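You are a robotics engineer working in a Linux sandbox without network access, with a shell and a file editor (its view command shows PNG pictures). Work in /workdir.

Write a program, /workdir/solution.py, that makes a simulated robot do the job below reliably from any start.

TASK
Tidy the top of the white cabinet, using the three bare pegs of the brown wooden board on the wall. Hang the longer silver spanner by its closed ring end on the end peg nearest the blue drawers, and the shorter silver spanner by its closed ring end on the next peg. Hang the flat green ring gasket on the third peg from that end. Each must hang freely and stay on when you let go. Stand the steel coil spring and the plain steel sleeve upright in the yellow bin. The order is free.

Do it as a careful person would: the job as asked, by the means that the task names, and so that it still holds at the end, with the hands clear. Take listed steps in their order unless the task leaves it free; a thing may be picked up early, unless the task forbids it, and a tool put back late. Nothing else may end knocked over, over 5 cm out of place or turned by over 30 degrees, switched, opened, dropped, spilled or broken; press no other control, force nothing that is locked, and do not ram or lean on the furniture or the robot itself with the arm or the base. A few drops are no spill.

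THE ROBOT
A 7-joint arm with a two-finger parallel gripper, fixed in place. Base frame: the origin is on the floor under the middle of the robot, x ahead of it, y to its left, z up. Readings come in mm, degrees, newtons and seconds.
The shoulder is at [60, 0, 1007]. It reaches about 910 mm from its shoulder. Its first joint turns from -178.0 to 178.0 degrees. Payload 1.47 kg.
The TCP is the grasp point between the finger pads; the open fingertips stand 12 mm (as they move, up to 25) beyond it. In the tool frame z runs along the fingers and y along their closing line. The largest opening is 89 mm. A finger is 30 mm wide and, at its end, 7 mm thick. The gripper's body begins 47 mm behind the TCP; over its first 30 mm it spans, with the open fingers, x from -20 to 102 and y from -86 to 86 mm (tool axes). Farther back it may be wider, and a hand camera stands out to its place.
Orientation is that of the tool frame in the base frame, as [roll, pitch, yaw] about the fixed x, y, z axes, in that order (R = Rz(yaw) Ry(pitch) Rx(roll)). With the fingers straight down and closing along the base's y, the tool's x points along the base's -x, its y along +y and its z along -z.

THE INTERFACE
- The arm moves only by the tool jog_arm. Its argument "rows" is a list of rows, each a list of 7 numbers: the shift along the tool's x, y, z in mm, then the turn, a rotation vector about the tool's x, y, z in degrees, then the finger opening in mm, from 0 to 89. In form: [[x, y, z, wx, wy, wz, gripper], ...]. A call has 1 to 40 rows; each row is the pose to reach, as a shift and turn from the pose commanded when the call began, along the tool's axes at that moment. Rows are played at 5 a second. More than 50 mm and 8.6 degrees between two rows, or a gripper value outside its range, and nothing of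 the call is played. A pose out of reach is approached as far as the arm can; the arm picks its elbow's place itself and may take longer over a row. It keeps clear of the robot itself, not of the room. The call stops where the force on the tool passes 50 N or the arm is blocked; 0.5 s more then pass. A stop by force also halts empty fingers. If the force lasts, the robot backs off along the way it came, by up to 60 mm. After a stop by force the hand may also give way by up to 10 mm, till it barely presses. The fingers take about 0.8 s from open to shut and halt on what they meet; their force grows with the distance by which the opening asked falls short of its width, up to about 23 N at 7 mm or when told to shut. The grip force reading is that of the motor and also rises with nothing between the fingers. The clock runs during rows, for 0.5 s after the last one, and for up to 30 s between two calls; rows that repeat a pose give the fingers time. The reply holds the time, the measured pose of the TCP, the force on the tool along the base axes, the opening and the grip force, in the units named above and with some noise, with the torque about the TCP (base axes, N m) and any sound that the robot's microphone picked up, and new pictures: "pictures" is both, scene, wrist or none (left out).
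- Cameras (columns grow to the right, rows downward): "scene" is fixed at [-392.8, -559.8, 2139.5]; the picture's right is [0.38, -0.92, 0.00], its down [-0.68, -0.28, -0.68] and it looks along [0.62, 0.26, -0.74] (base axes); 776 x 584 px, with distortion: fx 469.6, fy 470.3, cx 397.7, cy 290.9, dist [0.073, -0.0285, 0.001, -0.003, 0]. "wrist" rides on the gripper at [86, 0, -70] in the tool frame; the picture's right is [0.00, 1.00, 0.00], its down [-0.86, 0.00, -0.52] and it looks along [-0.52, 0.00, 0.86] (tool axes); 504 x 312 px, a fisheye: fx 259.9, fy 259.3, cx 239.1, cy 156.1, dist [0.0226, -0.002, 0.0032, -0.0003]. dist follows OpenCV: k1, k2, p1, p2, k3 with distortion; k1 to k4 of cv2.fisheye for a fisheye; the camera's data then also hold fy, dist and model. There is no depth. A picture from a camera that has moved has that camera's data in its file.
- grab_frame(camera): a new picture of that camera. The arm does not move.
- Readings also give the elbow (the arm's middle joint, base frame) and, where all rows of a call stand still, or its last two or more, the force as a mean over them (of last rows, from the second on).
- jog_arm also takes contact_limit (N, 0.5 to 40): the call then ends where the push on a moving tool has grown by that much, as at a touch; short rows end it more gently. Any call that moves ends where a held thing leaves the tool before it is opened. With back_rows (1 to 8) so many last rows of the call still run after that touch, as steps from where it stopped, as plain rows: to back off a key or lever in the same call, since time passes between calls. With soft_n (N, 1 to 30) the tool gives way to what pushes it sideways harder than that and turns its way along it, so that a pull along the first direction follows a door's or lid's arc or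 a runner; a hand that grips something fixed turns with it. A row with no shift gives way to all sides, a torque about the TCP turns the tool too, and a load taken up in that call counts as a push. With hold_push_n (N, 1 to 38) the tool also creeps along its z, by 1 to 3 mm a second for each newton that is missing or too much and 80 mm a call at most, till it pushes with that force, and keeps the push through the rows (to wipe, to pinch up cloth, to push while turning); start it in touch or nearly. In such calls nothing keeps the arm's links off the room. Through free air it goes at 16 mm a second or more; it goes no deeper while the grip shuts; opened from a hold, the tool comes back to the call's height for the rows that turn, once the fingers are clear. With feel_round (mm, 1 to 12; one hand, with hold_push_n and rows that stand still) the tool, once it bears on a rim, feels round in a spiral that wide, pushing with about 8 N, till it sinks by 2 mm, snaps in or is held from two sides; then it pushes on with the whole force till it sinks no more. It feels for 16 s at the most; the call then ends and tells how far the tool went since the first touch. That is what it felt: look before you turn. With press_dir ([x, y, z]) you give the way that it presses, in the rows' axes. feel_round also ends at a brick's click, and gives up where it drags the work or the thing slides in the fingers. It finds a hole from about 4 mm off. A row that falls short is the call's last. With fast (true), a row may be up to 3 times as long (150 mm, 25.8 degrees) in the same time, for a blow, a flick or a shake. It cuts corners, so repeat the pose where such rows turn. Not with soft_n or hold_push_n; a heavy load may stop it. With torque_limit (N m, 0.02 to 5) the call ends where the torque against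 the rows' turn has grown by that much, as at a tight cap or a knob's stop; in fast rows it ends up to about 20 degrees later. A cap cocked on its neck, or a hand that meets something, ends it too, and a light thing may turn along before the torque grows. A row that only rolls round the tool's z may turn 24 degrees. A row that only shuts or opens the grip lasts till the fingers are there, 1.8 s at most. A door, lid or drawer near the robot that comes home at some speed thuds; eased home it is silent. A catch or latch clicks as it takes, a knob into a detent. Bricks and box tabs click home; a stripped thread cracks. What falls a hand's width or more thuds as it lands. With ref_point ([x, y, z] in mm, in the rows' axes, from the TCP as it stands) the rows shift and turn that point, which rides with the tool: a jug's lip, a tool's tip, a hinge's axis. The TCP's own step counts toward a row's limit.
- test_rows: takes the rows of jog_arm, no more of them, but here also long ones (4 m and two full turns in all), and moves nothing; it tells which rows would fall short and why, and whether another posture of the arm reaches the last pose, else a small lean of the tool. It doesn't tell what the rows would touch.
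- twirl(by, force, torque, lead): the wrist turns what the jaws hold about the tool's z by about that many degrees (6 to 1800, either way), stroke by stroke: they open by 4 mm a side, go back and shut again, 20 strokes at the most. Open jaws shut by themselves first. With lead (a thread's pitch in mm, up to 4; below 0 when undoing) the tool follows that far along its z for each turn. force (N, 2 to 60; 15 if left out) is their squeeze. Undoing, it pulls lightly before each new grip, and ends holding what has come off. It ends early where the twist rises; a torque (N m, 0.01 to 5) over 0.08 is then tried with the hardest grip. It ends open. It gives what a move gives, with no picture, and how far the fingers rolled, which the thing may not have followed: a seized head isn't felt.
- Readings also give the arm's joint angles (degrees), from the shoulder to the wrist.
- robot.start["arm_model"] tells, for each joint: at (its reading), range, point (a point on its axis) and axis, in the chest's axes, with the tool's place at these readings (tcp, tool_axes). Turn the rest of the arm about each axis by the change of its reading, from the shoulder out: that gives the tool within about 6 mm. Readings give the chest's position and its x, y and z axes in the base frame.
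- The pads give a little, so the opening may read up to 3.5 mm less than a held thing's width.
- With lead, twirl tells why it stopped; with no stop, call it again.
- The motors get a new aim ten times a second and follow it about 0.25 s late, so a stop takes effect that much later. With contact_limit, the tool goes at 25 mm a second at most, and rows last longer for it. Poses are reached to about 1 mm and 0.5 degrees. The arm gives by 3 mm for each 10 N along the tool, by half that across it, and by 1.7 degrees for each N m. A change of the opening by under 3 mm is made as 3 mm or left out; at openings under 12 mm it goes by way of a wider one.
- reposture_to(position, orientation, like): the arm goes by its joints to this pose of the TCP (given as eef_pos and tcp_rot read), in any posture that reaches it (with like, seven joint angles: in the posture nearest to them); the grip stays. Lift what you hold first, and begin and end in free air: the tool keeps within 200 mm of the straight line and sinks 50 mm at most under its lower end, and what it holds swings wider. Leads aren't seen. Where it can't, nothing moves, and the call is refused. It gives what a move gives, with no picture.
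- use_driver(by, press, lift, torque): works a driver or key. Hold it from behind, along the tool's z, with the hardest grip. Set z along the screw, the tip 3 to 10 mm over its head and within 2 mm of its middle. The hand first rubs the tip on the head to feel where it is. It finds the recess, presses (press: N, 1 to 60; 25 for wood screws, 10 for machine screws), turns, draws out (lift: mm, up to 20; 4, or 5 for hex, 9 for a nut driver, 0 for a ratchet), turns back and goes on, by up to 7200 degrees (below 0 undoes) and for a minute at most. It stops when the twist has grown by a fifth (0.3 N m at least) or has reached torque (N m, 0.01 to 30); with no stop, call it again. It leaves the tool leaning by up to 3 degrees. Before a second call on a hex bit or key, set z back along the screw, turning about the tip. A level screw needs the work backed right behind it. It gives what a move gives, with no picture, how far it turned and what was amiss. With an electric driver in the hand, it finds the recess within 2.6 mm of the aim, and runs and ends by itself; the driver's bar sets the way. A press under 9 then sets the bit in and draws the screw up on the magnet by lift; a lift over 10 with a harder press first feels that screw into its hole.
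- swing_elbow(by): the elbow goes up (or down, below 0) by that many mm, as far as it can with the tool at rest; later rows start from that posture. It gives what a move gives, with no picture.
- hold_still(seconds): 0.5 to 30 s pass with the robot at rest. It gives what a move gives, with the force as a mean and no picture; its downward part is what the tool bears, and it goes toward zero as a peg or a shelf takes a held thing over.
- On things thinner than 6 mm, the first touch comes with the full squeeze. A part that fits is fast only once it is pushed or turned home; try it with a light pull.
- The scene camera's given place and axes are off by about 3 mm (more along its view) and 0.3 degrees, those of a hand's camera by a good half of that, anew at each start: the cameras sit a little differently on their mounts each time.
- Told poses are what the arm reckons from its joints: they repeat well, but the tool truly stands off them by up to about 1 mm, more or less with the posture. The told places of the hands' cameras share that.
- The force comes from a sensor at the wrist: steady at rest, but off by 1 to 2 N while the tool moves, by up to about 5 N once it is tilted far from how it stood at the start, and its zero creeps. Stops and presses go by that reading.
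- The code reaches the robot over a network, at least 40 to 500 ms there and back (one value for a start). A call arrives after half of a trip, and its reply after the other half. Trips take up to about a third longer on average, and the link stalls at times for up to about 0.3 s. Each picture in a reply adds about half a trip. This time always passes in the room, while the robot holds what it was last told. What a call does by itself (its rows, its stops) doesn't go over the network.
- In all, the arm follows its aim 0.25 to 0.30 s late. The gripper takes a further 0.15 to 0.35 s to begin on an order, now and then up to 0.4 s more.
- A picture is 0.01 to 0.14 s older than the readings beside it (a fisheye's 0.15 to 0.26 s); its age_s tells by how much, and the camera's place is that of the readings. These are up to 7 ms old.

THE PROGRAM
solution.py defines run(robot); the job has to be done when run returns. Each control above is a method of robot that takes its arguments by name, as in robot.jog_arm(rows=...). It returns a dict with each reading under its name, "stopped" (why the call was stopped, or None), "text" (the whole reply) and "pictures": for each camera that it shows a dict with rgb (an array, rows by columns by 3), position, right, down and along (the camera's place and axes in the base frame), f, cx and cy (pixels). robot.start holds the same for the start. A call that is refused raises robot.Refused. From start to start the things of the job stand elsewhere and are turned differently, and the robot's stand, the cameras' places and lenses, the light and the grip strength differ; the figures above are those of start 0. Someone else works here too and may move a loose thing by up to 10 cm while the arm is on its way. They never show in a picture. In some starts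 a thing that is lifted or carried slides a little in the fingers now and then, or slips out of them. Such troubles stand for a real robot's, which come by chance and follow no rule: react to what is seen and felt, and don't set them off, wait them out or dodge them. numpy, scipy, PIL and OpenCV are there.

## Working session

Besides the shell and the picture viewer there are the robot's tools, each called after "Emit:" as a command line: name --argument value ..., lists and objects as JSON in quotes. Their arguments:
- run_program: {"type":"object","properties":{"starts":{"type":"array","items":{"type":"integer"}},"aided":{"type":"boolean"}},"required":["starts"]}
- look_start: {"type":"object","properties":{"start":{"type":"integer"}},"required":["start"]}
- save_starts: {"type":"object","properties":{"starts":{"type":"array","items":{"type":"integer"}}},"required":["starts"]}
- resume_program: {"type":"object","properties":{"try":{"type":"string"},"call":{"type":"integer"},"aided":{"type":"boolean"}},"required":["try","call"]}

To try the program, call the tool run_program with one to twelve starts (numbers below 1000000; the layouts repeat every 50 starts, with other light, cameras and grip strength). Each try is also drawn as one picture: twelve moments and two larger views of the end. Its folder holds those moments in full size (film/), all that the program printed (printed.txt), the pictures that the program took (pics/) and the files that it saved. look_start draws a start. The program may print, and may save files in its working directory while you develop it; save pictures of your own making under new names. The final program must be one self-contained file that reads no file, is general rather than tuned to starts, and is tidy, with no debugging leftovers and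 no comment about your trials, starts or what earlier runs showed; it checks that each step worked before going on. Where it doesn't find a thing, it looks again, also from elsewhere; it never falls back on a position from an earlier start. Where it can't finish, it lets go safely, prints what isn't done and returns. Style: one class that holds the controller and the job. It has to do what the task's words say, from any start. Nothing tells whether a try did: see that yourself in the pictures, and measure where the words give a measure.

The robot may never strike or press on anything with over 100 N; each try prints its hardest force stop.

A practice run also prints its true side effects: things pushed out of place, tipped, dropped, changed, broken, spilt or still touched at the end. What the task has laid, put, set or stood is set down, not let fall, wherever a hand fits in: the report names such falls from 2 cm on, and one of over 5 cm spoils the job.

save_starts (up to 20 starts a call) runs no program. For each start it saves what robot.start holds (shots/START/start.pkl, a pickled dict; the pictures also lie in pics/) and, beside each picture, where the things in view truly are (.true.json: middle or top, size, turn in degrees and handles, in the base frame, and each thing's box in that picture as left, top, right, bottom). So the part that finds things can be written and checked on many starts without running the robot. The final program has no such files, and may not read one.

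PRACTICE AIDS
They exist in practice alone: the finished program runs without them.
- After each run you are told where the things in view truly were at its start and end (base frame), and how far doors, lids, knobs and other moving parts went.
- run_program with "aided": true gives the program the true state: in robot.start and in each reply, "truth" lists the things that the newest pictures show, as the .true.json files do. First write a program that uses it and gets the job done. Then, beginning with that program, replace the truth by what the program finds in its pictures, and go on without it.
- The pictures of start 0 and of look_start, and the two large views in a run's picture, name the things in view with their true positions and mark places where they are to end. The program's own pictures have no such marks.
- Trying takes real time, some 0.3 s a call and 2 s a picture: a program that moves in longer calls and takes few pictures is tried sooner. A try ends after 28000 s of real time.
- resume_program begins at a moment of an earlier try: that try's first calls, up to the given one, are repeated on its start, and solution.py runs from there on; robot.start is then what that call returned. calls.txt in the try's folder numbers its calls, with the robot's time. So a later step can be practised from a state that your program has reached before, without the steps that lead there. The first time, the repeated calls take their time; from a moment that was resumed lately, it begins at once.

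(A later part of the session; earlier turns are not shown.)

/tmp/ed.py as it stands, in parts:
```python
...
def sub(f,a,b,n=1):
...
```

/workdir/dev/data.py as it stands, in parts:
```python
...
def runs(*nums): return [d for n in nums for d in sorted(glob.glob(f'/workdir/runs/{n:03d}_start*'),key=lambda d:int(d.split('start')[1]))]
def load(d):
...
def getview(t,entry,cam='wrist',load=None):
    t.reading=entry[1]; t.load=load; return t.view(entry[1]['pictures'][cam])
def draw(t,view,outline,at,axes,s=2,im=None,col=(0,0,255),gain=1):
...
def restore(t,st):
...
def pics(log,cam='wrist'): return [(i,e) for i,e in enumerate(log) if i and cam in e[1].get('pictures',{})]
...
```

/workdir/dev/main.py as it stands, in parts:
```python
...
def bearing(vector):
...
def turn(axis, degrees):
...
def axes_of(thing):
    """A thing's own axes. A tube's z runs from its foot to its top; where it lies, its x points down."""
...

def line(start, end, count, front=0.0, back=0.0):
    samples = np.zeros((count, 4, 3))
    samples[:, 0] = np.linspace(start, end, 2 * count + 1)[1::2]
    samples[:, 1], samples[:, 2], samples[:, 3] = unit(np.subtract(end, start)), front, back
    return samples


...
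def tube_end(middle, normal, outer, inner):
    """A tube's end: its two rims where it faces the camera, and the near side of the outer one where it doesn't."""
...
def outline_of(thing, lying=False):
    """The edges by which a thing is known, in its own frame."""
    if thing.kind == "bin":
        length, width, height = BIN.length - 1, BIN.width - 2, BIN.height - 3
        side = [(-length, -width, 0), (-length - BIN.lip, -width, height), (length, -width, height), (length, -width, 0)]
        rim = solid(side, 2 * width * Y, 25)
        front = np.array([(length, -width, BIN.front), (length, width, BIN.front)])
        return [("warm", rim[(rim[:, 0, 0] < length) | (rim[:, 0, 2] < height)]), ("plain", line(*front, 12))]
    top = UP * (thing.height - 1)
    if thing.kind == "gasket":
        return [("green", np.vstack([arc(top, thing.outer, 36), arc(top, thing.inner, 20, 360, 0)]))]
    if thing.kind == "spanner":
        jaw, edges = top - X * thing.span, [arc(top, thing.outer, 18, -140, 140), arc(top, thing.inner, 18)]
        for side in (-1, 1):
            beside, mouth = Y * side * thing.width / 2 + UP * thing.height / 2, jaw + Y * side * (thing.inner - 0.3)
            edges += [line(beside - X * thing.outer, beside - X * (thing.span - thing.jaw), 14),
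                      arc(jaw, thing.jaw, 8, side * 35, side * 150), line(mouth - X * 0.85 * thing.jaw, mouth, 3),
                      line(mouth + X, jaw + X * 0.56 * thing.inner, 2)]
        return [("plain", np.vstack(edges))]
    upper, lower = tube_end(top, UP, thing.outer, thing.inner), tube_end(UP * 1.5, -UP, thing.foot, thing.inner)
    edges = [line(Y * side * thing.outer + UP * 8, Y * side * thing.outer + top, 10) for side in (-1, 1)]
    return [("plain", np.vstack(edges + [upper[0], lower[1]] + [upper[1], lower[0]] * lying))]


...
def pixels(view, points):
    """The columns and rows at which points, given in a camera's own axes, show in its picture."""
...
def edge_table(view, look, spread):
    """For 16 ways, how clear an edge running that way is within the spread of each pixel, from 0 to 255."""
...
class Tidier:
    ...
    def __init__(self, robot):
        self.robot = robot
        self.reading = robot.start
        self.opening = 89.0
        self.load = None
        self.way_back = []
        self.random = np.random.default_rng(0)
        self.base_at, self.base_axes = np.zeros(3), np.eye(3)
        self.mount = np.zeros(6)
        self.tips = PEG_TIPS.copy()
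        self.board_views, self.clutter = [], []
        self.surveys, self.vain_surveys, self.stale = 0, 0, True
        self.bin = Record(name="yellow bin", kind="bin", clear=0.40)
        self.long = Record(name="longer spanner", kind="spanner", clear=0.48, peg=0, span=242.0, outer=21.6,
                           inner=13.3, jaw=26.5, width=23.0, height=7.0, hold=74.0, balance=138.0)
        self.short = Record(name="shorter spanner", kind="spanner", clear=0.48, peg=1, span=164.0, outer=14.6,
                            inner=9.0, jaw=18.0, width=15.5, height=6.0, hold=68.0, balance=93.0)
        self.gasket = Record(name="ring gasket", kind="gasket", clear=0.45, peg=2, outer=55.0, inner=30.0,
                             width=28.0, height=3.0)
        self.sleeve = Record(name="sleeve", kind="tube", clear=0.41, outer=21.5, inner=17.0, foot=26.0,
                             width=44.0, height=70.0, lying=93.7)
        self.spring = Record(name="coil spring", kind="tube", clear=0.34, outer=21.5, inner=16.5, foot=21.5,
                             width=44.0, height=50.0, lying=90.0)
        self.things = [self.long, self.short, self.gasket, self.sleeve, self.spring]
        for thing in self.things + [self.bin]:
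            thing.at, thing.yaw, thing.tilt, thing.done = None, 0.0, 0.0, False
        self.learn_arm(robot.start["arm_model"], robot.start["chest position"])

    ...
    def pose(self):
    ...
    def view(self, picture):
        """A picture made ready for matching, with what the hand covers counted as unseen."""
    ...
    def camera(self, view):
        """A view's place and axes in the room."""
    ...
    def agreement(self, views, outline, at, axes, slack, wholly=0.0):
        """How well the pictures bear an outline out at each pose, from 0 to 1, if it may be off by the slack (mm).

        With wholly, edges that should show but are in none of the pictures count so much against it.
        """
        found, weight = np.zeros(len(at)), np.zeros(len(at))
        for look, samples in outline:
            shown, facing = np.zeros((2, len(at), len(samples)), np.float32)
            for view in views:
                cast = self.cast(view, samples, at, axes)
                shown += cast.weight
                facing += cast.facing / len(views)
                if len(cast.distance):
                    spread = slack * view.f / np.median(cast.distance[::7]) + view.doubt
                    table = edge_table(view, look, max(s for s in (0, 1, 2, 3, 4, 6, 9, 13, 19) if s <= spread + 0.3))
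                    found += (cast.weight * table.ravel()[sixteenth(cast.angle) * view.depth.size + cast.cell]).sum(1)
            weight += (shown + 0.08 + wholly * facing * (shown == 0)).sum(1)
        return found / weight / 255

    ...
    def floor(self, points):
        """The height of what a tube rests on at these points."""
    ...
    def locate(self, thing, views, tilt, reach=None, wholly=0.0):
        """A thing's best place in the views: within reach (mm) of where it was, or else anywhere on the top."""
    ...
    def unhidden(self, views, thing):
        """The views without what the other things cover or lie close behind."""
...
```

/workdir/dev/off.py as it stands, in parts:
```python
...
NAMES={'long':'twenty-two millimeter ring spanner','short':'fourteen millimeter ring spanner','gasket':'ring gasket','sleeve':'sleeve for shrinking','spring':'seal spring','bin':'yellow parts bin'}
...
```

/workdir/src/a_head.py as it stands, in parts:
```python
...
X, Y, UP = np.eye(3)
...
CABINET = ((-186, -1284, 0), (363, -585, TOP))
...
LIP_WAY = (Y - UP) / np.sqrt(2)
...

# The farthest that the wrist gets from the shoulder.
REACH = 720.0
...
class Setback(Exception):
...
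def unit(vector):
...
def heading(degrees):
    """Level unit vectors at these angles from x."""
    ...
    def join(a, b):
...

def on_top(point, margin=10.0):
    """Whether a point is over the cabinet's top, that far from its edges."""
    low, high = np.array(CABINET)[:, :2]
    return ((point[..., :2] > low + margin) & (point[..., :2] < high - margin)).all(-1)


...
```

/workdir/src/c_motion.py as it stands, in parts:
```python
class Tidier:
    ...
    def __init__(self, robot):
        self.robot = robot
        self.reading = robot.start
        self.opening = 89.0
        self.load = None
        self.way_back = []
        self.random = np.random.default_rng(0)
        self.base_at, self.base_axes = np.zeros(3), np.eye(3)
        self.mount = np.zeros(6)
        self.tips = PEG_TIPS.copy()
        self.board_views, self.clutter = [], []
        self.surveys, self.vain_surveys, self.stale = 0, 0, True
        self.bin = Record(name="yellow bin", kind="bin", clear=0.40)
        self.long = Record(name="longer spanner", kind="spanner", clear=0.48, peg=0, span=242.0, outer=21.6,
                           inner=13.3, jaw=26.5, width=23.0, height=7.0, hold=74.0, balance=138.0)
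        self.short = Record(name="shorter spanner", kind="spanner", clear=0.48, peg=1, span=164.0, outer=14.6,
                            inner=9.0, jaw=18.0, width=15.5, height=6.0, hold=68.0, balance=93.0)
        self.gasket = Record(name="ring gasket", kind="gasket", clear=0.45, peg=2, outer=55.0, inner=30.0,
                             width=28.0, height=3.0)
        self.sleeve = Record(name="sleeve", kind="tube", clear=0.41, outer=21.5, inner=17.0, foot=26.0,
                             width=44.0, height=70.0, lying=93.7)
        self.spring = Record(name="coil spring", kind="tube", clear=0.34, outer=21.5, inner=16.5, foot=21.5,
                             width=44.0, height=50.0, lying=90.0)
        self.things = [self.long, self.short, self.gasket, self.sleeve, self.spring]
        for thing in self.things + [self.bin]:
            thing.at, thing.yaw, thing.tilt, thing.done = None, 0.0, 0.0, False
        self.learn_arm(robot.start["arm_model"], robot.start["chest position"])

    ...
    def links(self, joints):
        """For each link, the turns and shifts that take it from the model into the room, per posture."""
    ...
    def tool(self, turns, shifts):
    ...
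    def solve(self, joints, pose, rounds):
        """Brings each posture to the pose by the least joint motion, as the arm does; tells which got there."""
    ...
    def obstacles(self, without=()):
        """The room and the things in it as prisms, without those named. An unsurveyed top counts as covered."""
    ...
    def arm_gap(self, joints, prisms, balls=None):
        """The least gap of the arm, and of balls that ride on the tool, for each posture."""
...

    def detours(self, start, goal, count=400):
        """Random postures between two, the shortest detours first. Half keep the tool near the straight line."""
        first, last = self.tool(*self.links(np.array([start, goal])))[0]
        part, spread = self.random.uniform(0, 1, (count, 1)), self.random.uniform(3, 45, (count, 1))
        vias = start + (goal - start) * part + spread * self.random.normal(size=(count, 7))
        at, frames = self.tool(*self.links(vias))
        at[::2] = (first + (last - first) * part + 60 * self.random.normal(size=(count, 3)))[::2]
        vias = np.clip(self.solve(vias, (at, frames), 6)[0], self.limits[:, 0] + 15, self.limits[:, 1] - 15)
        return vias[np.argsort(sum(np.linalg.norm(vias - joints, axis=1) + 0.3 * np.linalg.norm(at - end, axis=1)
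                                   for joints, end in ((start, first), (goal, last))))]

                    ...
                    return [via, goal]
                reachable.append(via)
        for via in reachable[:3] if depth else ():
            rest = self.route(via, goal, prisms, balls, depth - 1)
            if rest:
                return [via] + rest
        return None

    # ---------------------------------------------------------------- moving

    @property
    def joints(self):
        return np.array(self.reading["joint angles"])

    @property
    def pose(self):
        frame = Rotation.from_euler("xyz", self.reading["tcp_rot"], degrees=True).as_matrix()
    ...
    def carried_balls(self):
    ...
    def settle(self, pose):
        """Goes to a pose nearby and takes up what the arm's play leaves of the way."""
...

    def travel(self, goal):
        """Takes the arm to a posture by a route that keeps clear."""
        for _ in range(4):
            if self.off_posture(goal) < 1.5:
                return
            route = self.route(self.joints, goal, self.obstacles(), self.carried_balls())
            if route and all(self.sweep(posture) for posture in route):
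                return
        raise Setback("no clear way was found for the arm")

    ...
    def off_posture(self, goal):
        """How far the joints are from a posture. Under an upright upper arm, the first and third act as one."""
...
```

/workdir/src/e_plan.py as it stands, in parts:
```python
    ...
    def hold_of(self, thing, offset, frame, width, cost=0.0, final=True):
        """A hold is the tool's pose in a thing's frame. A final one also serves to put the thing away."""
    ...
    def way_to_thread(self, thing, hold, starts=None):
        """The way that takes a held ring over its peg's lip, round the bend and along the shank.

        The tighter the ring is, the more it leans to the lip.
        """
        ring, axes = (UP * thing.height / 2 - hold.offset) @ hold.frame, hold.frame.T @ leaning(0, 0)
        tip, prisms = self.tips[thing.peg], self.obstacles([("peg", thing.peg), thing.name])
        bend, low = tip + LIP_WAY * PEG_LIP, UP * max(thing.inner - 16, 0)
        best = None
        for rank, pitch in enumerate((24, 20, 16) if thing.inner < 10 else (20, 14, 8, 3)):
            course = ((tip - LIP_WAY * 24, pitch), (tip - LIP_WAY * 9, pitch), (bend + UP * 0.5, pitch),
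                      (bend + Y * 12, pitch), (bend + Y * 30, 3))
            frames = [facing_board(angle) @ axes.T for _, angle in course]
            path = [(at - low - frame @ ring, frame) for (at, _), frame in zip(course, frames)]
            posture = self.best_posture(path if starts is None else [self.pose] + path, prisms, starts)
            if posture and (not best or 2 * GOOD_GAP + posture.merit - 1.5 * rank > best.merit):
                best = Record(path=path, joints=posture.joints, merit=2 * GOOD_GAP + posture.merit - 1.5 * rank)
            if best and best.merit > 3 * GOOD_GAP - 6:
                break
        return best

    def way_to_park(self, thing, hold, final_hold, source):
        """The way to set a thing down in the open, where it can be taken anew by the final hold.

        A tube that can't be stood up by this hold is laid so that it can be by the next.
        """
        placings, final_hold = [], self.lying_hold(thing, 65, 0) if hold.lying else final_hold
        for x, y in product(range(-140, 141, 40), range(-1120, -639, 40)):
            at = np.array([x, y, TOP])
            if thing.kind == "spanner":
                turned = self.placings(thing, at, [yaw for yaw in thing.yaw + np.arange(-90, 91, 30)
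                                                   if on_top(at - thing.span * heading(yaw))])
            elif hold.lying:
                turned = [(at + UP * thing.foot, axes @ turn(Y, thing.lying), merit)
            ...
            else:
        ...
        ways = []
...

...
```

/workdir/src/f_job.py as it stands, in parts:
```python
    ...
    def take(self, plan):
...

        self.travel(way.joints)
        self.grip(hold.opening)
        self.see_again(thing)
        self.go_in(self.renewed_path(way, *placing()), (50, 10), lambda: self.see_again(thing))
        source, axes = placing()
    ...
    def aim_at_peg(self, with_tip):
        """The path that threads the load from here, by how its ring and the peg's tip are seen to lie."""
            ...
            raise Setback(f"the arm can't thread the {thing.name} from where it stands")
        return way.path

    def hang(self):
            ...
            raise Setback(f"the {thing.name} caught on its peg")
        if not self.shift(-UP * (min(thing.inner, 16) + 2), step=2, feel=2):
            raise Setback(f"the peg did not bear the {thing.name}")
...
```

View /tmp/m1.png

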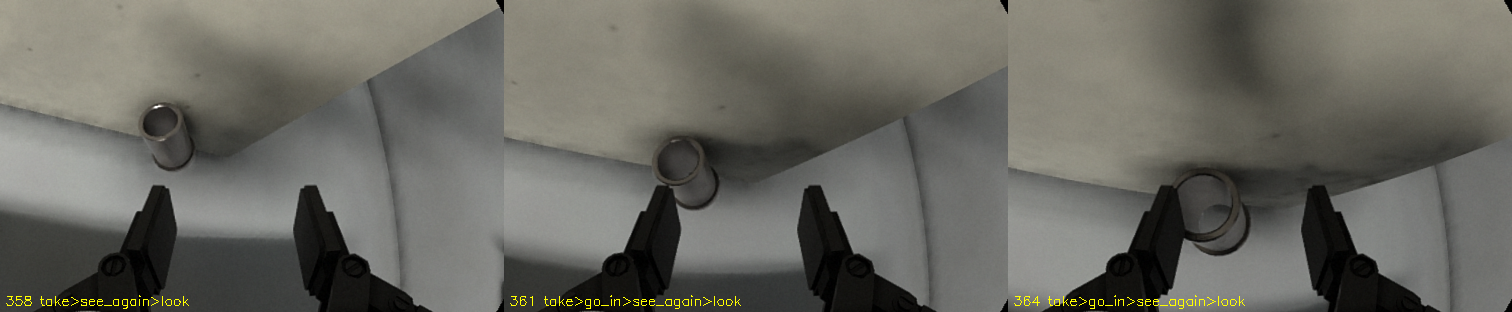

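View /tmp/m.png

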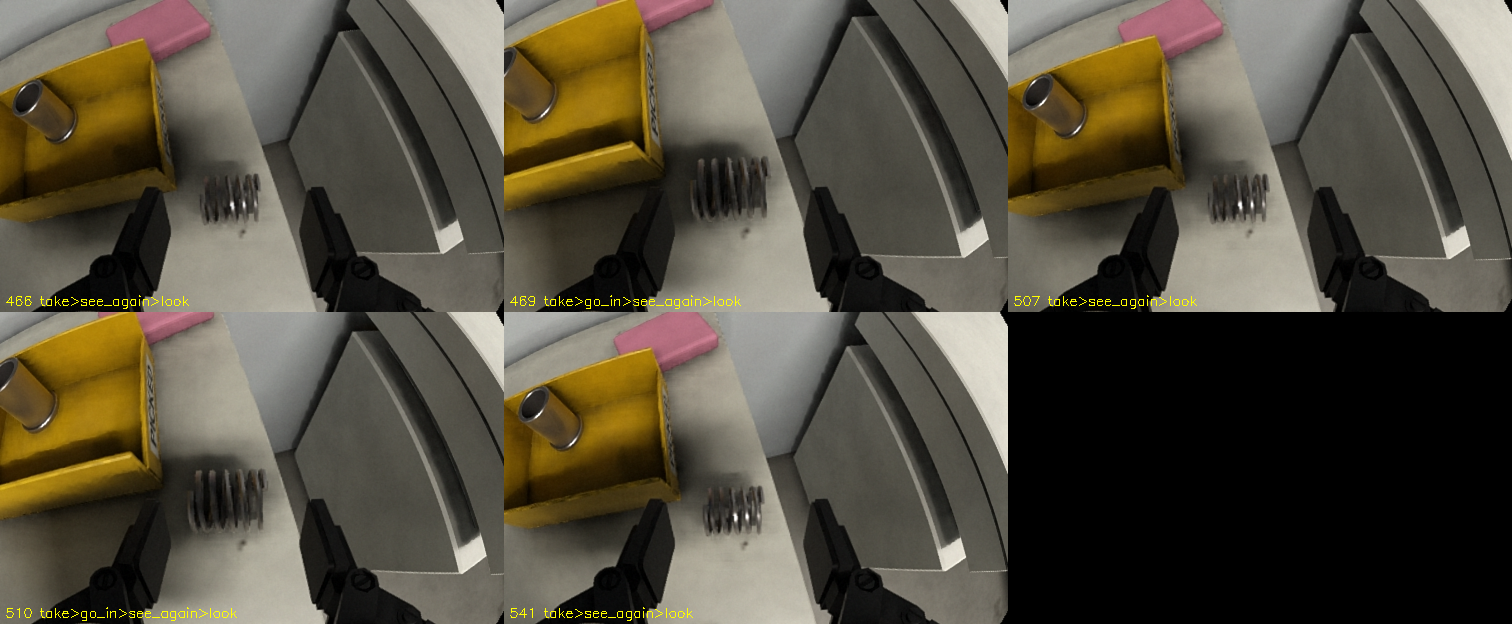

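```bash
cd /workdir; cat dev/feas.py; cat dev/off.py; cat dev/t15.py; cat dev/lie.py; cat dev/two.sh; cat /tmp/ed.py; grep -n "peg did not bear" -A24 runs/017_start13/calls.log | cut -c1-170
```

```text
import sys; sys.path.insert(0,'/workdir/dev')
from off import *
def tl(h): return int(round(np.degrees(np.arccos(min(1,-h.frame[2,2])))))
for i in map(int,sys.argv[1:]):
    t=make(i); t0=time.time(); s=f'{i:2d} '
    for n in range(12):
        todo=[x for x in t.things if not x.done]
        if not todo: break
        p=t.next_plan(todo)
        if not p: s+=f' NOPLAN {[x.name for x in todo]}'; break
        th=p.thing; w=t.best_way(t.ways_to_take(th,p.hold))
        s+=f' {th.name.split()[-1][:3] if th.kind!="spanner" else th.name[:4]} t{tl(p.hold)}'+(f'h{p.hold.cost-tl(p.hold)/8:.0f}' if th.kind=='tube' else '')+f' {w.merit:.0f}'
        if p.later:
            w=t.way_to_park(th,p.hold,p.later,th.at); th.at=w.at; th.yaw=bearing(w.axes[:,0]); s+=f' PARK{w.merit:.0f}|'
        else:
            w=t.best_way(t.options(th,p.hold,t.bin_placings(th),2)) if th.kind=='tube' else t.way_to_thread(th,p.hold); s+=f'/{w.merit:.0f}|'; th.done=True
            th.at=w.at if th.kind=='tube' else t.tips[th.peg]+(0,45,-20)
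    print(s,f'{time.time()-t0:.0f}s',flush=True)
import sys,time,pickle,json,warnings; warnings.simplefilter('ignore')
sys.path.insert(0,'/workdir/dev')
import numpy as np, glob
from ov import load as load_shot
np.set_printoptions(precision=0,suppress=True,linewidth=200)
def source(): return ''.join(open(f).read() for f in sorted(glob.glob('/workdir/src/[a-z]_*.py')))
open('/workdir/dev/main.py','w').write(source())
from main import *
NAMES={'long':'twenty-two millimeter ring spanner','short':'fourteen millimeter ring spanner','gasket':'ring gasket','sleeve':'sleeve for shrinking','spring':'seal spring','bin':'yellow parts bin'}
def set_room(t,O,W):
    t.base_axes=W.T.copy(); t.base_at=-W.T@(O+W[:,1]*40)
def true_pose(t,key,th):
    c=t.base_at+t.base_axes@np.array(th['centre']); yaw=th['yaw']+bearing(t.base_axes[:,0]); z=th['foot_top_z'][0]
    c[2]=z
    if key=='long': yaw+=180; c=c+heading(yaw)*123.3
    if key=='short': yaw+=180; c=c+heading(yaw)*83.7
    if key=='bin': yaw-=90; c=c+heading(yaw)*4
    return c,(yaw+180)%360-180
def make(i):
    st,T,O,W=load_shot(i)
    t=Tidier(Record(start=st)); set_room(t,O,W)
    for k,n in NAMES.items():
        th=getattr(t,k); th.at,th.yaw=true_pose(t,k,T[n])
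    t.stale=False
    return t
import sys; sys.path.insert(0,'/workdir/dev')
from data import *
np.set_printoptions(precision=1,suppress=True,linewidth=200)
part=int(sys.argv[1])
def end(middle,normal,outer,inner):
    face=np.vstack([arc(middle,outer,24),arc(middle,inner,18)]); face[:,2]=normal
    side=arc(middle,outer,24,near_side=True); side[:,3]=normal
    return np.vstack([face,side])
def tube(th,coils=False):
    top=UP*(th.height-1)
    e=[end(top,UP,th.outer,th.inner),end(UP*1,-UP,th.foot,th.inner)]
    e+=[line(Y*s*th.outer+UP*8,Y*s*th.outer+top,12) for s in(-1,1)]
    return [('plain',np.vstack(e))]
def lying(t,th,views,start,reach,step,beam,wholly=1.0):
    tilt=94 if th is t.sleeve else 90; z=24 if th is t.sleeve else 22
    def place(v):
        ax=heading(v[:,2])*np.sin(np.radians(tilt))+UP*np.cos(np.radians(tilt))
        return np.column_stack([v[:,:2],np.full(len(v),TOP+z)])-ax*th.height/2,ax
    return t.fit(views,tube(th),place,start,reach,(step,step,step*1.7),beam,wholly)
if __name__=='__main__':
  for d in runs(16)[part::2]:
    t,log=load(d); t.sleeve.outer=21.5; t.sleeve.foot=26; t.sleeve.inner=17
    groups=[[]]
    for i,e in pics(log):
        if e[0]=='survey>look_down>look': groups[-1].append(e)
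        elif groups[-1]: groups.append([])
        if len(groups[-1])==5: groups.append([])
    groups=[g for g in groups if len(g)>=4]
    for g in (groups[-3:] if d.endswith(('t5','t8','13')) else groups[:1]):
        k=[i for i,e in enumerate(log) if e is g[-1]][0]; st=log[min(k+1,len(log)-1)][2]
        by=restore(t,st); views=[getview(t,e) for e in g]
        tr={x['name']:x for e in g for x in e[1]['truth']}
        for key in ('sleeve','spring'):
            th=getattr(t,key); x=tr[NAMES[key]]; c=t.base_at+t.base_axes@np.array(x['centre']); yaw=x['yaw']+bearing(t.base_axes[:,0])
            vs=t.unhidden(views,th); t0=time.time(); f=t.locate(th,vs); t1=time.time()
            low,high=np.array(CABINET)[:,:2]
            v,sc=lying(t,th,vs,(*(low+high)/2,0),(*(high-low)/2,180 if key=='sleeve' else 90),12,300)
            print(d[-7:],k,key,'tilt',x['tilt'],'stand %.2f'%f.score,f.at[:2]-c[:2],'lie %.2f'%sc,v[:2]-c[:2],'%.0f'%((v[2]-yaw+180)%360-180),'%.0fs %.0fs'%(t1-t0,time.time()-t1),flush=True)
import sys; sys.path.insert(0,'/workdir/dev')
from off import *
part=int(sys.argv[1]); N=int(sys.argv[2]); rng=np.random.default_rng(100+part+int(sys.argv[3] if len(sys.argv)>3 else 0))
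def tl(h): return f'{np.degrees(np.arccos(np.clip(-h.frame[2,2],-1,1))):.0f}'+('e' if abs(h.frame[2,1])>.5 else 'f' if h.frame[1,1]>0 else '')
def finish(t,th):
    s=''; worst=99
    for n in range(5):
        p=t.plan(th)
        if not p: return s+' NOPLAN',-99
        w=t.best_way(t.ways_to_take(th,p.hold)); s+=f' T{tl(p.hold)} {w.merit:.0f}'; worst=min(worst,w.merit)
        if p.later:
            w=t.way_to_park(th,p.hold,p.later,w.path[0][0])
            if not w: return s+' NOPARK',-99
            th.at=w.at; th.yaw=bearing(w.axes[:,1])-90; th.tilt=th.lying if w.axes[2,2]<.5 else 0; s+=f' {"LAY" if th.tilt else "PARK"}{w.merit:.0f}|'
        else:
            w=t.best_way(t.options(th,p.hold,t.bin_placings(th),2)); return s+f'/{w.merit:.0f}',worst
    return s+' LOOP',-99
if __name__=='__main__':
  for k in range(N):
    i=rng.integers(30); t=make(i)
    for x in t.things[:3]: x.done=True; x.at=t.tips[x.peg]+(0,45,-20)
    th=(t.sleeve,t.spring)[rng.integers(2)]
    while True:
        c=np.array([rng.uniform(-160,349),rng.uniform(-1200,-600),TOP]); th.yaw=rng.uniform(-180,180); th.tilt=th.lying
        if rng.random()<.2: c[0]=372-th.foot*abs(np.sin(np.radians(th.yaw)))-th.height/2*abs(np.cos(np.radians(th.yaw)))
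        c[2]=t.floor(c)+th.foot; th.at=c-heading(th.yaw)*th.height/2
        b=placed(t.thing_balls(th),th.at,axes_of(th))
        if (gaps(b[:,:3],t.obstacles([th.name,'top']))-b[:,3]).min()>-3: break
    t0=time.time(); y0=th.yaw; s,w=finish(t,th)
    print(f'{i:2d} {th.name[-6:]} x {c[0]:4.0f} y {c[1]:5.0f} yaw {y0:4.0f}','bin' if t.in_bin(c) else '   ',f'stand {t.base_at[:2]}',s,f'{time.time()-t0:.0f}s',flush=True)
export OMP_NUM_THREADS=1; cd /workdir; python dev/$1.py 0 $2 $3 > /tmp/a.txt 2>&1 & sleep 2; python dev/$1.py 1 $2 $3 > /tmp/b.txt 2>&1; wait; cat /tmp/a.txt /tmp/b.txt
import re
def sub(f,a,b,n=1):
    p='/workdir/src/'+f; s=open(p).read()
    assert s.count(a)>=1,(f,a)
    assert n==0 or s.count(a)==n,(f,a,s.count(a))
    open(p,'w').write(s.replace(a,b))
177:SAY Setback: the peg did not bear the ring gasket.
178-168 back_out>jog jog 21 t 311.7 at [-302.1 -124.1 1425.1] q [ 60 -24   1 100  40  46 -41] F [1.6, 0.4, -0.4] w 25.2   real 11.1
179-170 hang>aim_at_peg>look ['wrist']
180-   fit hang>aim_at_peg>see_load 0.52 [2.4 1.9 1.2 0.1]
181-171 hang>settle>jog jog 1 t 314.3 at [-301.9 -125.1 1424.4] q [ 60 -25   1 100  40  45 -42] F [1.0, 0.3, -0.4] w 25.2   real 2.8
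182-172 hang>settle>jog jog 1 t 315.3 at [-302.8 -124.6 1425.4] q [ 60 -25   1 100  41  45 -42] F [1.0, 0.1, -0.3] w 25.2   real 1.8
183-174 hang>aim_at_peg>look ['wrist']
184-   fit hang>aim_at_peg>see_load 0.52 [2.2 1.  1.4 0.1]
185-   fit hang>aim_at_peg>see_tip 0.37 [-260.2  -85.1 1416.1]
186-175 hang>settle>jog jog 2 t 318.2 at [-303.1 -114.  1414.5] q [ 61 -24   1 101  41  43 -43] F [0.9, 0.5, -0.5] w 25.2   real 3.3
187-176 hang>jog jog 17 t 322.4 at [-302.2  -63.4 1385.3] q [ 76 -21  -3 110  75  17 -76] F [1.2, 0.5, -0.2] w 25.2   real 9.2
188-177 hang>shift>jog jog 9 t 325.3 at [-303.   -63.6 1368.9] q [ 78 -21  -4 112  80  16 -82] F [0.9, 0.3, 0.6] w 25.2 stopped in row 9: the force on the tool changed by
189-178 hang>grip jog 4 t 327.5 at [-302.4  -62.8 1368.9] q [ 78 -21  -4 112  80  16 -82] F [1.5, 0.6, -0.1] w 44.0   real 2.4
190-179 hang>shift>jog jog 6 t 329.5 at [-302.1 -173.  1368.2] q [ 71 -41  -5 127  71  24 -74] F [1.4, 1.1, -0.2] w 44.0   real 2.3
191-181 hang>confirm>look ['wrist']
192-   fit hang>confirm>seen_done 0.46 [-39.2  -0.5   5.5  -3. ]
193-PLAN sleeve tilt 35  cost 7 merit 28 
194-182 take>travel>sweep rep 0 t 334.1 at [ -71.2 -291.1 1099.7] q [ 27 -23   6 133  28  35 -36] F [0.7, 0.9, 0.4] w 44.0   real 3.9
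195-183 take>travel>sweep rep 0 t 335.8 at [  54.3 -614.9 1070.4] q [ -6 -15   2 130   2  30  -1] F [0.6, 0.8, 0.9] w 44.0   real 1.7
196-184 take>grip jog 4 t 337.8 at [  54.4 -613.9 1070.7] q [ -6 -15   3 130   1  30  -1] F [0.6, 0.9, 0.8] w 60.0   real 1.7
197-186 take>see_again>look ['wrist']
198-   locate take>see_again sleeve 1 0.47 [ 215.2 -624.1  900. ] 0 tilt 0/0 err [0.6 1.3 0. ]
199-187 take>go_in>jog jog 13 t 344.9 at [ 143.6 -620.2 1024.9] q [ -6   4   3 117   0  24   0] F [0.6, 1.2, 0.7] w 60.0   real 6.5
200-189 take>go_in>see_again>look ['wrist']
201-   locate take>go_in>see_again sleeve 1 0.47 [ 216.2 -623.6  900. ] 0 tilt 0/0 err [1.6 1.9 0. ]
```

```bash
cd /workdir; cp -r src /tmp/src_v2; python - <<'E'
exec(open('/tmp/ed.py').read())
s=open('/workdir/src/c_motion.py').read()
a=s.index('    def detours('); b=s.index('    # ---------------------------------------------------------------- moving')
new='''    def detours(self, start, goal, raised, count=400):
        """Random postures between two, the shortest detours first. Half keep the tool near the straight line.

        If the fingers are to be raised, they point a little upwards in all, and the other half are over the top.
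        """
        first, last = self.tool(*self.links(np.array([start, goal])))[0]
        part, spread = self.random.uniform(0, 1, (count, 1)), self.random.uniform(3, 45, (count, 1))
        vias = start + (goal - start) * part + spread * self.random.normal(size=(count, 7))
        at, frames = self.tool(*self.links(vias))
        at[::2] = (first + (last - first) * part + 60 * self.random.normal(size=(count, 3)))[::2]
        if raised:
            at[1::2] = self.random.uniform(*TURNING_ROOM, (count // 2, 3))
            rise = np.radians(self.random.uniform(5, 30, (count, 1))) - np.arcsin(frames[:, 2, 2:])
            frames = Rotation.from_rotvec(unit(np.cross(frames[..., 2], UP)) * rise).as_matrix() @ frames
        vias = np.clip(self.solve(vias, (at, frames), 8)[0], self.limits[:, 0] + 15, self.limits[:, 1] - 15)
        return vias[np.argsort(sum(np.linalg.norm(vias - joints, axis=1) + 0.3 * np.linalg.norm(at - end, axis=1)
                                   for joints, end in ((start, first), (goal, last))))]

    def route(self, start, goal, prisms, balls, raised, depth=2):
        """Postures between which straight joint motions keep clear, ending with the goal; None if none is found.

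        With raised, the fingers point downwards only where the tool is well over the top.
        """
        ends = self.arm_gap(np.array([start, goal]), prisms, balls)
        at, frames = self.tool(*self.links(np.array([start, goal])))
        margin, droop = np.clip(inside_top(at[0]) - 10, 30, 90), min(frames[1, 2, 2] - 0.03, 0)

        def secure(course):
            at, frames = self.tool(*self.links(course))
            return (frames[:, 2, 2] >= droop) | (inside_top(at) > margin) | (not raised)

        def clear(a, b):
            course = np.linspace(a, b, int(np.abs(b - a).sum() / 4) + 2)
            needed = np.full(len(course), 25.0)
            for end, gap in zip((start, goal), ends):
                needed = np.minimum(needed, gap - 2 + 0.4 * np.abs(course - end).sum(1))
            return secure(course).all() and all((self.arm_gap(course[part], prisms, balls) >= needed[part]).all()
                                                for part in (slice(0, None, 5), slice(None)))

        if clear(start, goal):
            return [goal]
        vias, reachable = self.detours(start, goal, raised), []
        for via in vias[(self.arm_gap(vias, prisms, balls) > 35) & secure(vias)][:90]:
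            if clear(start, via):
                if clear(via, goal):
                    return [via, goal]
                reachable.append(via)
        for via in reachable[:3] if depth else ():
            rest = self.route(via, goal, prisms, balls, raised, depth - 1)
            if rest:
                return [via] + rest
        return None

'''
open('/workdir/src/c_motion.py','w').write(s[:a]+new+s[b:])
sub('c_motion.py','''    def travel(self, goal):
        """Takes the arm to a posture by a route that keeps clear."""
        for _ in range(4):
            if self.off_posture(goal) < 1.5:
                return
            route = self.route(self.joints, goal, self.obstacles(), self.carried_balls())
''','''    def travel(self, goal, raised=False):
        """Takes the arm to a posture by a route that keeps clear: if asked and if it can, with the fingers raised."""
        for attempt in range(4 + 3 * raised):
            if self.off_posture(goal) < 1.5:
                return
            route = self.route(self.joints, goal, self.obstacles(), self.carried_balls(), raised and attempt < 3)
''')
sub('a_head.py','''def on_top(point, margin=10.0):
    """Whether a point is over the cabinet's top, that far from its edges."""
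    low, high = np.array(CABINET)[:, :2]
    return ((point[..., :2] > low + margin) & (point[..., :2] < high - margin)).all(-1)
''','''def inside_top(points):
    """How far points are inside the edges of the cabinet's top, as seen from above."""
    low, high = np.array(CABINET)[:, :2]
    return np.minimum(points[..., :2] - low, high - points[..., :2]).min(-1)
''')
sub('e_plan.py','if on_top(at - thing.span * heading(yaw))])','if inside_top(at - thing.span * heading(yaw)) > 10])')
sub('a_head.py','''# The farthest that''','''# The space over the top in which the hand is turned level before it takes a load out over the floor.
TURNING_ROOM = ((-90, -1000, 1050), (70, -680, 1250))

# The farthest that''')
sub('e_plan.py','''        The tighter the ring is, the more it leans to the lip.
''','''        The tighter the ring is, the more it leans to the lip. The way begins with the fingers raised.
''')
sub('e_plan.py','''        for rank, pitch in enumerate((24, 20, 16) if thing.inner < 10 else (20, 14, 8, 3)):
            course = ((tip - LIP_WAY * 24, pitch), (tip - LIP_WAY * 9, pitch), (bend + UP * 0.5, pitch),
                      (bend + Y * 12, pitch), (bend + Y * 30, 3))
''','''        for rank, pitch in enumerate(thing.pitches):
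            course = ((tip - LIP_WAY * 24 - Y * 10, -8), (tip - LIP_WAY * 24, pitch), (tip - LIP_WAY * 9, pitch),
                      (bend + UP * 0.5, pitch), (bend + Y * 12, pitch), (bend + Y * 30, min(pitch, 3)))
''')
sub('c_motion.py','hold=74.0, balance=138.0)','hold=74.0, balance=138.0,\n                           pitches=(20, 14, 8, 3))')
sub('c_motion.py','hold=68.0, balance=93.0)','hold=68.0, balance=93.0,\n                            pitches=(24, 20, 16))')
sub('c_motion.py','width=28.0, height=3.0)','width=28.0, height=3.0, pitches=(-7, 0, 8))')
sub('f_job.py','''        self.travel(way.joints)
        self.settle(self.aim_at_peg(False)[0])
        path = self.aim_at_peg(True)
''','''        self.travel(way.joints, raised=True)
        self.settle(self.aim_at_peg(False)[0])
        path = self.aim_at_peg(True)
''')
sub('f_job.py','        return way.path\n','        return way.path[1:]\n')
sub('f_job.py','min(thing.inner, 16) + 2','min(thing.inner, 16) + 7')
E
grep -n "on_top" src/*.py dev/traced.py
cat > dev/t16.py <<'E'
import sys; sys.path.insert(0,'/workdir/dev')
from data import *
part=int(sys.argv[1])
for d in runs(15,16,17)[part::2]:
    t,log=load(d)
    for i,(tag,r,st) in enumerate(log):
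        if tag.startswith('hang>travel') and not log[i-1][0].startswith('hang'):
            st=log[i-1][2]; by=restore(t,st); t.reading=log[i-1][1]; t.stale=False
            for x in t.things[:3]: x.done=x.at is not None and x.at[2]>1100
            th=by[st['load'][0]]; hold=t.hold_of(th,st['load'][1],st['load'][2],th.width); t.load=Record(thing=th,hold=hold,width=th.width)
            t0=time.time(); way=t.way_to_thread(th,hold)
            if not way: print(d[-8:],th.name[:5],'NO WAY'); continue
            for n in range(3):
                rt=t.route(t.joints,way.joints,t.obstacles(),t.carried_balls(),True)
                if rt: break
            s=f'{d[-8:]} {th.name[:5]} merit {way.merit:.0f} pitch {-np.degrees(np.arcsin(way.path[2][1][2,2])):.0f} q {way.joints} tries {n} {time.time()-t0:.0f}s'
            if rt:
                q=np.array([t.joints]+rt); at,fr=t.tool(*t.links(q)); s+=f' len {np.abs(np.diff(q,axis=0)).max(1).sum():.0f} '+' '.join(f'{a}{np.degrees(np.arcsin(f[2,2])):.0f}' for a,f in zip(at[1:-1],fr[1:-1]))
            print(s,'' if rt else 'NO ROUTE',flush=True)
E
bash dev/two.sh t16
```

```text
5_start1 longe merit 36 pitch 8 q [-24.  24.   8.  67.  96.  62. -95.] tries 0 1s len 161 [ -69. -757. 1219.]8 [ -51. -339. 1337.]11 
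5_start1 short merit 37 pitch 24 q [  -5.   -1.   -6.   97.  103.   57. -102.] tries 0 1s len 269 [ -21. -821. 1207.]6 [ -46. -495. 1331.]9 
5_start1 ring  merit 39 pitch -7 q [ 25. -25. -11. 112.  96.  30. -97.] tries 0 0s len 162 [ -75. -743. 1226.]28 
6_start5 longe merit 37 pitch 20 q [  40.    6.   -2.   89.  104.   54. -103.] tries 2 1s NO ROUTE
6_start5 short merit 37 pitch 24 q [  66.  -12.  -12.  107.  107.   38. -109.] tries 0 1s len 255 [  14. -751. 1187.]16 [ -51. -556. 1189.]17 
6_start5 ring  merit 38 pitch -7 q [ 46. -22.  13. 109. 106.  32. -98.] tries 0 0s len 143 [ -60. -683. 1235.]11 
6_start7 longe merit 36 pitch 20 q [-54.  33.  69.  73.  69.  36. -96.] tries 1 1s len 241 [ -74. -787. 1101.]18 [-123. -259. 1258.]21 
6_start7 short merit 38 pitch 24 q [  -7.   -2.    6.   98.  106.   48. -105.] tries 0 1s len 171 [ -51. -757. 1084.]11 [ -75. -441. 1194.]10 
6_start7 ring  merit 38 pitch -7 q [  3. -22.  13. 109. 106.  29. -98.] tries 0 1s len 176 [ -22. -726. 1247.]24 [ -40. -537. 1226.]17 
6_start9 longe merit 37 pitch 20 q [-16.  19.   6.  73.  99.  55. -98.] tries 0 1s len 169 [ -79. -690. 1118.]23 [ -65. -447. 1212.]8 
6_start9 short merit 38 pitch 24 q [  -7.   -2.    6.   98.  106.   48. -105.] tries 0 0s len 148 [ -21. -821. 1207.]6 [ -22. -421. 1282.]8 
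6_start9 ring  merit 38 pitch -7 q [  4. -22.  13. 108. 106.  29. -99.] tries 0 1s len 174 [ -76. -783. 1200.]12 [ -91. -634. 1258.]14 
_start11 longe merit 36 pitch 20 q [-54.  33.  69.  73.  69.  35. -96.] tries 0 2s len 305 [ -15. -746. 1061.]11 [ -61. -779. 1076.]18 [ -74. -591. 1198.]29 
_start11 short merit 39 pitch 24 q [  -7.   -2.    6.   98.  106.   48. -105.] tries 1 1s len 168 [  -9. -739. 1196.]12 [  -1. -523. 1267.]14 
_start11 ring  merit 38 pitch -7 q [  4. -22.  13. 108. 106.  29. -99.] tries 0 0s len 211 [ -44. -716. 1115.]19 
_start13 longe merit 38 pitch 20 q [  30.    9.   -1.   86.  102.   62. -100.] tries 2 1s NO ROUTE
_start13 short merit 37 pitch 24 q [  45.  -12.   -5.  108.  104.   52. -104.] tries 0 1s len 234 [ -21. -737. 1104.]9 [ -58. -430. 1205.]10 
_start13 ring  merit 38 pitch -7 q [ 47. -33.  11. 118. 103.  33. -94.] tries 0 0s len 171 [ -88. -690. 1193.]14 
7_start5 longe merit 37 pitch 20 q [  40.    6.   -2.   89.  104.   54. -103.] tries 2 1s NO ROUTE
7_start5 short merit 37 pitch 24 q [  66.  -12.  -12.  107.  107.   38. -109.] tries 0 1s len 260 [ -87. -708. 1149.]6 [-112. -419. 1309.]19 
7_start5 ring  merit 37 pitch -7 q [ 32. -33.  30. 113. 112.  31. -93.] tries 0 0s len 164 [ -78. -841. 1203.]10 
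7_start8 longe merit 38 pitch 20 q [-28.  20.  23.  73.  93.  51. -98.] tries 0 1s len 167 [ -69. -757. 1219.]8 [ -51. -339. 1337.]11 
7_start8 short merit 36 pitch 24 q [  -7.   -2.    6.   98.  106.   48. -105.] tries 0 1s len 288 [ -38. -744. 1069.]15 [ -61. -403. 1224.]13 
7_start8 ring  merit 38 pitch -7 q [  4. -22.  13. 108. 106.  29. -99.] tries 0 0s len 213 [ -38. -787. 1097.]18 
5_start2 longe merit 39 pitch 20 q [  -7.   17.    5.   75.  101.   48. -100.] tries 0 1s len 160 [ -69. -757. 1219.]8 [ -51. -339. 1337.]11 
5_start2 short merit 36 pitch 24 q [  -2.   -1.   11.   96.  109.   38. -108.] tries 0 1s len 245 [   8. -746. 1081.]21 [ -33. -392. 1188.]6 
5_start2 ring  merit 35 pitch -7 q [  15.  -15.   15.  101.  111.   16. -105.] tries 0 0s len 207 [ -70. -858. 1241.]18 
6_start6 longe merit 39 pitch 20 q [  30.    9.   -1.   86.  102.   63. -100.] tries 0 1s len 159 [ -75. -777. 1223.]14 [ -51. -357. 1352.]18 
6_start6 short merit 37 pitch 24 q [  45.  -12.   -5.  108.  104.   52. -104.] tries 0 1s len 234 [   8. -746. 1081.]21 [ -35. -404. 1230.]13 
6_start6 ring  merit 38 pitch -7 q [ 47. -33.  11. 118. 103.  33. -93.] tries 0 0s len 167 [ -75. -743. 1226.]28 
6_start8 longe merit 38 pitch 20 q [-28.  20.  23.  73.  93.  51. -98.] tries 0 1s len 168 [ -69. -757. 1219.]8 [ -51. -339. 1337.]11 
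6_start8 short merit 37 pitch 24 q [  -7.   -2.    6.   98.  106.   48. -105.] tries 0 0s len 270 [ -21. -821. 1207.]6 [ -46. -495. 1331.]9 
6_start8 ring  merit 38 pitch -7 q [  4. -22.  13. 108. 106.  29. -99.] tries 0 0s len 227 [ -90. -850. 1224.]29 
_start10 longe merit 37 pitch 20 q [ 19.  14.   2.  80. 100.  70. -97.] tries 2 1s NO ROUTE
_start10 short merit 38 pitch 24 q [  30.  -10.   -2.  106.  102.   63. -101.] tries 0 0s len 255 [ -10. -739. 1083.]22 
_start10 ring  merit 38 pitch -7 q [ 68. -36. -10. 120.  90.  31. -92.] tries 0 0s len 195 [ -59. -795. 1223.]12 [ -72. -608. 1302.]16 
_start12 longe merit 36 pitch 8 q [-24.  24.   8.  67.  96.  62. -95.] tries 2 1s NO ROUTE
_start12 short merit 37 pitch 24 q [  -5.   -1.   -6.   97.  103.   58. -102.] tries 2 1s NO ROUTE
_start12 ring  merit 38 pitch -7 q [ 25. -25. -11. 112.  96.  30. -97.] tries 0 0s len 193 [ -66. -717. 1236.]14 
_start14 longe merit 37 pitch 20 q [ -15.   -5.  -10.  102.  100.   72. -101.] tries 2 1s NO ROUTE
_start14 short merit 39 pitch 24 q [-25. -28.   5. 122. 103.  66. -99.] tries 0 0s len 195 [ -87. -798. 1081.]23 
_start14 ring  merit 38 pitch -7 q [ -4. -52.   8. 131.  96.  43. -82.] tries 0 0s len 188 [ -86. -681. 1165.]15 
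7_start6 longe merit 39 pitch 20 q [  30.    9.   -1.   86.  102.   63. -100.] tries 0 1s len 160 [ -75. -777. 1223.]14 [ -51. -357. 1352.]18 
7_start6 short merit 37 pitch 24 q [  45.  -12.   -5.  108.  104.   52. -104.] tries 0 1s len 235 [   8. -746. 1081.]21 [ -35. -404. 1230.]13 
7_start6 ring  merit 38 pitch -7 q [ 47. -33.  11. 118. 103.  33. -93.] tries 0 0s len 168 [ -75. -743. 1226.]28 
_start13 longe merit 38 pitch 20 q [  30.    9.   -1.   86.  102.   62. -100.] tries 2 1s NO ROUTE
_start13 short merit 37 pitch 24 q [  45.  -12.   -5.  108.  104.   52. -104.] tries 0 1s len 234 [ -21. -737. 1104.]9 [ -58. -430. 1205.]10 
_start13 ring  merit 38 pitch -7 q [ 47. -33.  11. 118. 103.  33. -93.] tries 0 0s len 169 [ -88. -690. 1193.]14 
```

```bash
cd /workdir; python - <<'E'
exec(open('/tmp/ed.py').read())
sub('c_motion.py','& secure(vias)][:90]:','& secure(vias)][:300 if raised else 90]:')
sub('c_motion.py','def detours(self, start, goal, raised, count=400):','def detours(self, start, goal, raised, count=600):')
E
bash dev/two.sh t16 | cut -c1-20,28-40,80-200 | awk '/NO/ || /tries [12]/ || NR%4==0'
```

```text
6_start5 longe meritch 20 q [  40tries 0 1s len 276 [ -76. -816. 1095.]16 [ -25. -387. 1178.]18 
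6_start7 short meritch 24 q [  -7tries 0 0s len 166 [ -31. -734. 1187.]13 
6_start9 ring  meritch -7 q [  4. 1s len 177 [ -56. -734. 1205.]9 [-112. -431. 1339.]19 
_start13 longe meritch 20 q [  30tries 0 2s len 285 [ -62. -805. 1081.]10 [-122. -408. 1230.]20 
7_start5 short meritch 24 q [  66tries 0 2s len 255 [ -64. -730. 1076.]14 [ -68. -457. 1246.]13 
7_start8 ring  meritch -7 q [  4. 0s len 171 [-112. -695. 1280.]12 
6_start6 longe meritch 20 q [  30tries 0 1s len 196 [   6. -780. 1131.]9 [-110. -443. 1136.]10 
6_start8 short meritch 24 q [  -7tries 0 1s len 319 [ -63. -814. 1138.]6 
_start10 ring  meritch -7 q [ 68. 0s len 187 [ -90. -792. 1069.]11 
_start12 longe meritch 8 q [-24. 1s NO ROUTE
_start14 longe meritch 20 q [ -15tries 0 1s len 256 [ -89. -780. 1133.]11 [ -43. -427. 1213.]13 
7_start6 short meritch 24 q [  45tries 0 2s len 236 [ -64. -730. 1076.]14 [ -58. -563. 1116.]19 
_start13 ring  meritch -7 q [ 47. 0s len 212 [ -37. -742. 1097.]14 
```

```bash
cd /workdir; python - <<'E'
exec(open('/tmp/ed.py').read())
sub('b_vision.py','''    return [("plain", np.vstack(edges + [upper[0], lower[1]] + [upper[1], lower[0]] * lying))]
''','''    coils = [tube_end(UP * z, 0, thing.outer - 1, 0)[1] for z in thing.coils]
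    return [("plain", np.vstack(edges + [upper[0], lower[1]] + [upper[1], lower[0]] * lying)),
            *[("ribbed", np.vstack(coils or [0]))] * bool(coils)]
''')
sub('c_motion.py','width=44.0, height=70.0, lying=93.7)','width=44.0, height=70.0, lying=93.7, coils=())')
sub('c_motion.py','width=44.0, height=50.0, lying=90.0)','width=44.0, height=50.0, lying=90.0, coils=(5, 15, 25, 35, 45))')
sub('d_see.py','''        for look, samples in outline:
            shown, facing''','''        for look, samples in outline:
            look, play = ("plain", max(slack, RIB_PLAY)) if look == "ribbed" else (look, slack)
            shown, facing''')
sub('d_see.py','spread = slack * view.f','spread = play * view.f')
sub('b_vision.py','''

def line(''','''RIB_PLAY = 2.0


def line(''')
E
cat > dev/t17.py <<'E'
import sys; sys.path.insert(0,'/workdir/dev')
from data import *
import main
np.set_printoptions(precision=1,suppress=True,linewidth=200)
part=int(sys.argv[1]); rng=np.random.default_rng(1)
CFG=[((),2),((5,15,25,35,45),2),((5,15,25,35,45),3),((8,19,31,42),1.5)]
res={}
for d in runs(15,16,17)[part::2]:
    t,log=load(d); th=t.spring; n=0
    for i,e in pics(log):
        if 'see_again' not in e[0] or e[2]['load'] or e[2]['things']['coil spring'][0] is None: continue
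        x=[x for x in e[1]['truth'] if x['name']==NAMES['spring']]
        if not x: continue
        x=x[0]; by=restore(t,e[2]); c=t.base_at+t.base_axes@np.array(x['centre']); v=getview(t,e)
        if np.linalg.norm(t.pose[0]-c)>260 or c[2]>930 or 5<x['tilt']<85 or abs((t.pose[0]-c)@t.pose[1][:,1])>40: continue
        lying=x['tilt']>80; n+=1
        if n>14: break
        th.tilt=90.*lying; th.yaw=x['yaw']+bearing(t.base_axes[:,0]) if lying else 0
        th.at=c-axes_of(th)[:,2]*25+(*rng.uniform(-2,2,2),0); vs=t.unhidden([v],th)
        for k,(coils,play) in enumerate(CFG):
            th.coils=coils; main.RIB_PLAY=play
            f=t.locate(th,vs,th.tilt,15); mid=f.at+turn(UP,f.yaw)@turn(Y,f.tilt)[:,2]*25
            res.setdefault((lying,k),[]).append((f.score,np.linalg.norm((mid-c)[:2]),abs(f.yaw-th.yaw)))
pickle.dump(res,open(f'/tmp/r{part}.pkl','wb'))
E
cat > dev/rsum.py <<'E'
import pickle,numpy as np
np.set_printoptions(precision=2,suppress=True,linewidth=200)
a,b=[pickle.load(open(f'/tmp/r{p}.pkl','rb')) for p in (0,1)]
for k in sorted({*a,*b}):
    r=np.array(a.get(k,[])+b.get(k,[])); print(k,len(r),*[np.percentile(c,[0,10,50,90,100]) for c in r.T])
E
time bash dev/two.sh t17; python dev/rsum.py
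```

```text
(False, 0) 87 [0.   0.   0.36 0.4  0.48] [ 0.12  0.5   1.2   2.87 10.37] [0. 0. 0. 0. 0.]
(False, 1) 87 [0.   0.   0.37 0.51 0.57] [ 0.23  0.64  1.25  2.46 13.6 ] [0. 0. 0. 0. 0.]
(False, 2) 87 [0.   0.   0.38 0.53 0.59] [ 0.23  0.58  1.25  2.77 19.91] [0. 0. 0. 0. 0.]
(False, 3) 87 [0.   0.   0.37 0.47 0.5 ] [ 0.23  0.59  1.25  2.42 14.37] [0. 0. 0. 0. 0.]
(True, 0) 10 [0.24 0.25 0.3  0.32 0.32] [1.78 2.04 4.18 6.72 9.01] [0.32 0.32 0.8  4.4  6.69]
(True, 1) 10 [0.26 0.26 0.27 0.31 0.31] [1.42 1.76 2.45 5.37 9.01] [0.32 0.32 1.91 4.81 5.1 ]
(True, 2) 10 [0.28 0.28 0.3  0.33 0.34] [0.98 1.53 2.46 5.06 9.11] [0.32 0.32 2.07 3.09 5.1 ]
(True, 3) 10 [0.24 0.25 0.26 0.3  0.3 ] [1.59 1.68 2.86 5.1  5.88] [0.   0.57 1.59 3.28 7.01]
real	0m11.345s
user	0m15.316s
sys	0m0.573s
```

```bash
cd /workdir; cat > dev/t18.py <<'E'
import sys; sys.path.insert(0,'/workdir/dev')
from data import *
t,log=load(runs(17)[-1]); th=t.spring; ims=[]
for i in (427,433,466,469,274):
    e=log[i] if 'wrist' in log[i][1].get('pictures',{}) else log[i-1]
    x=[x for x in e[1]['truth'] if x['name']==NAMES['spring']][0]; by=restore(t,e[2]); c=t.base_at+t.base_axes@np.array(x['centre']); v=getview(t,e)
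    lying=x['tilt']>80; th.tilt=90.*lying; th.yaw=x['yaw']+bearing(t.base_axes[:,0]); th.at=c-axes_of(th)[:,2]*25; v=t.unhidden([v],th)[0]
    ol=outline_of(th,lying); print(x,[t.agreement([v],[p],th.at[None],axes_of(th)[None,:,2],0)[0].round(2) for p in ol])
    eye,cam=t.camera(v); u,w=pixels(v,(c-eye)@cam); u=int(np.clip(u,60,440)); w=int(np.clip(w,60,250))
    a=draw(t,v,[],th.at,axes_of(th)[:,2],3,gain=1.6); b=draw(t,v,ol,th.at,axes_of(th)[:,2],3,gain=1.6)
    tb=cv2.resize(edge_table(v,'plain',0).max(0),None,fx=3,fy=3)[...,None].repeat(3,2)
    ims.append(np.vstack([im[3*w-150:3*w+150,3*u-150:3*u+150] for im in (b,tb)]))
cv2.imwrite('/tmp/m.png',np.hstack(ims))
E
python dev/t18.py
```

```text
{'name': 'seal spring', 'centre': [545.0, -596.0, 922.0], 'size': [44.0, 44.0, 50.0], 'yaw': -179.0, 'tilt': 90, 'foot_top_z': [895.0, 949.0]} [np.float64(0.18), np.float64(0.22)]
{'name': 'seal spring', 'centre': [545.0, -596.0, 922.0], 'size': [44.0, 44.0, 50.0], 'yaw': -179.0, 'tilt': 90, 'foot_top_z': [895.0, 949.0]} [np.float64(0.12), np.float64(0.27)]
{'name': 'seal spring', 'centre': [544.0, -655.0, 922.0], 'size': [44.0, 44.0, 50.0], 'yaw': -13.0, 'tilt': 90, 'foot_top_z': [898.0, 946.0]} [np.float64(0.19), np.float64(0.26)]
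{'name': 'seal spring', 'centre': [544.0, -655.0, 922.0], 'size': [44.0, 44.0, 50.0], 'yaw': -13.0, 'tilt': 90, 'foot_top_z': [898.0, 946.0]} [np.float64(0.25), np.float64(0.3)]
{'name': 'seal spring', 'centre': [760.0, -276.0, 925.0], 'size': [44.0, 44.0, 50.0], 'yaw': 51.0, 'tilt': 0, 'foot_top_z': [900.0, 950.0]} [np.float64(0.37), np.float64(0.61)]
```

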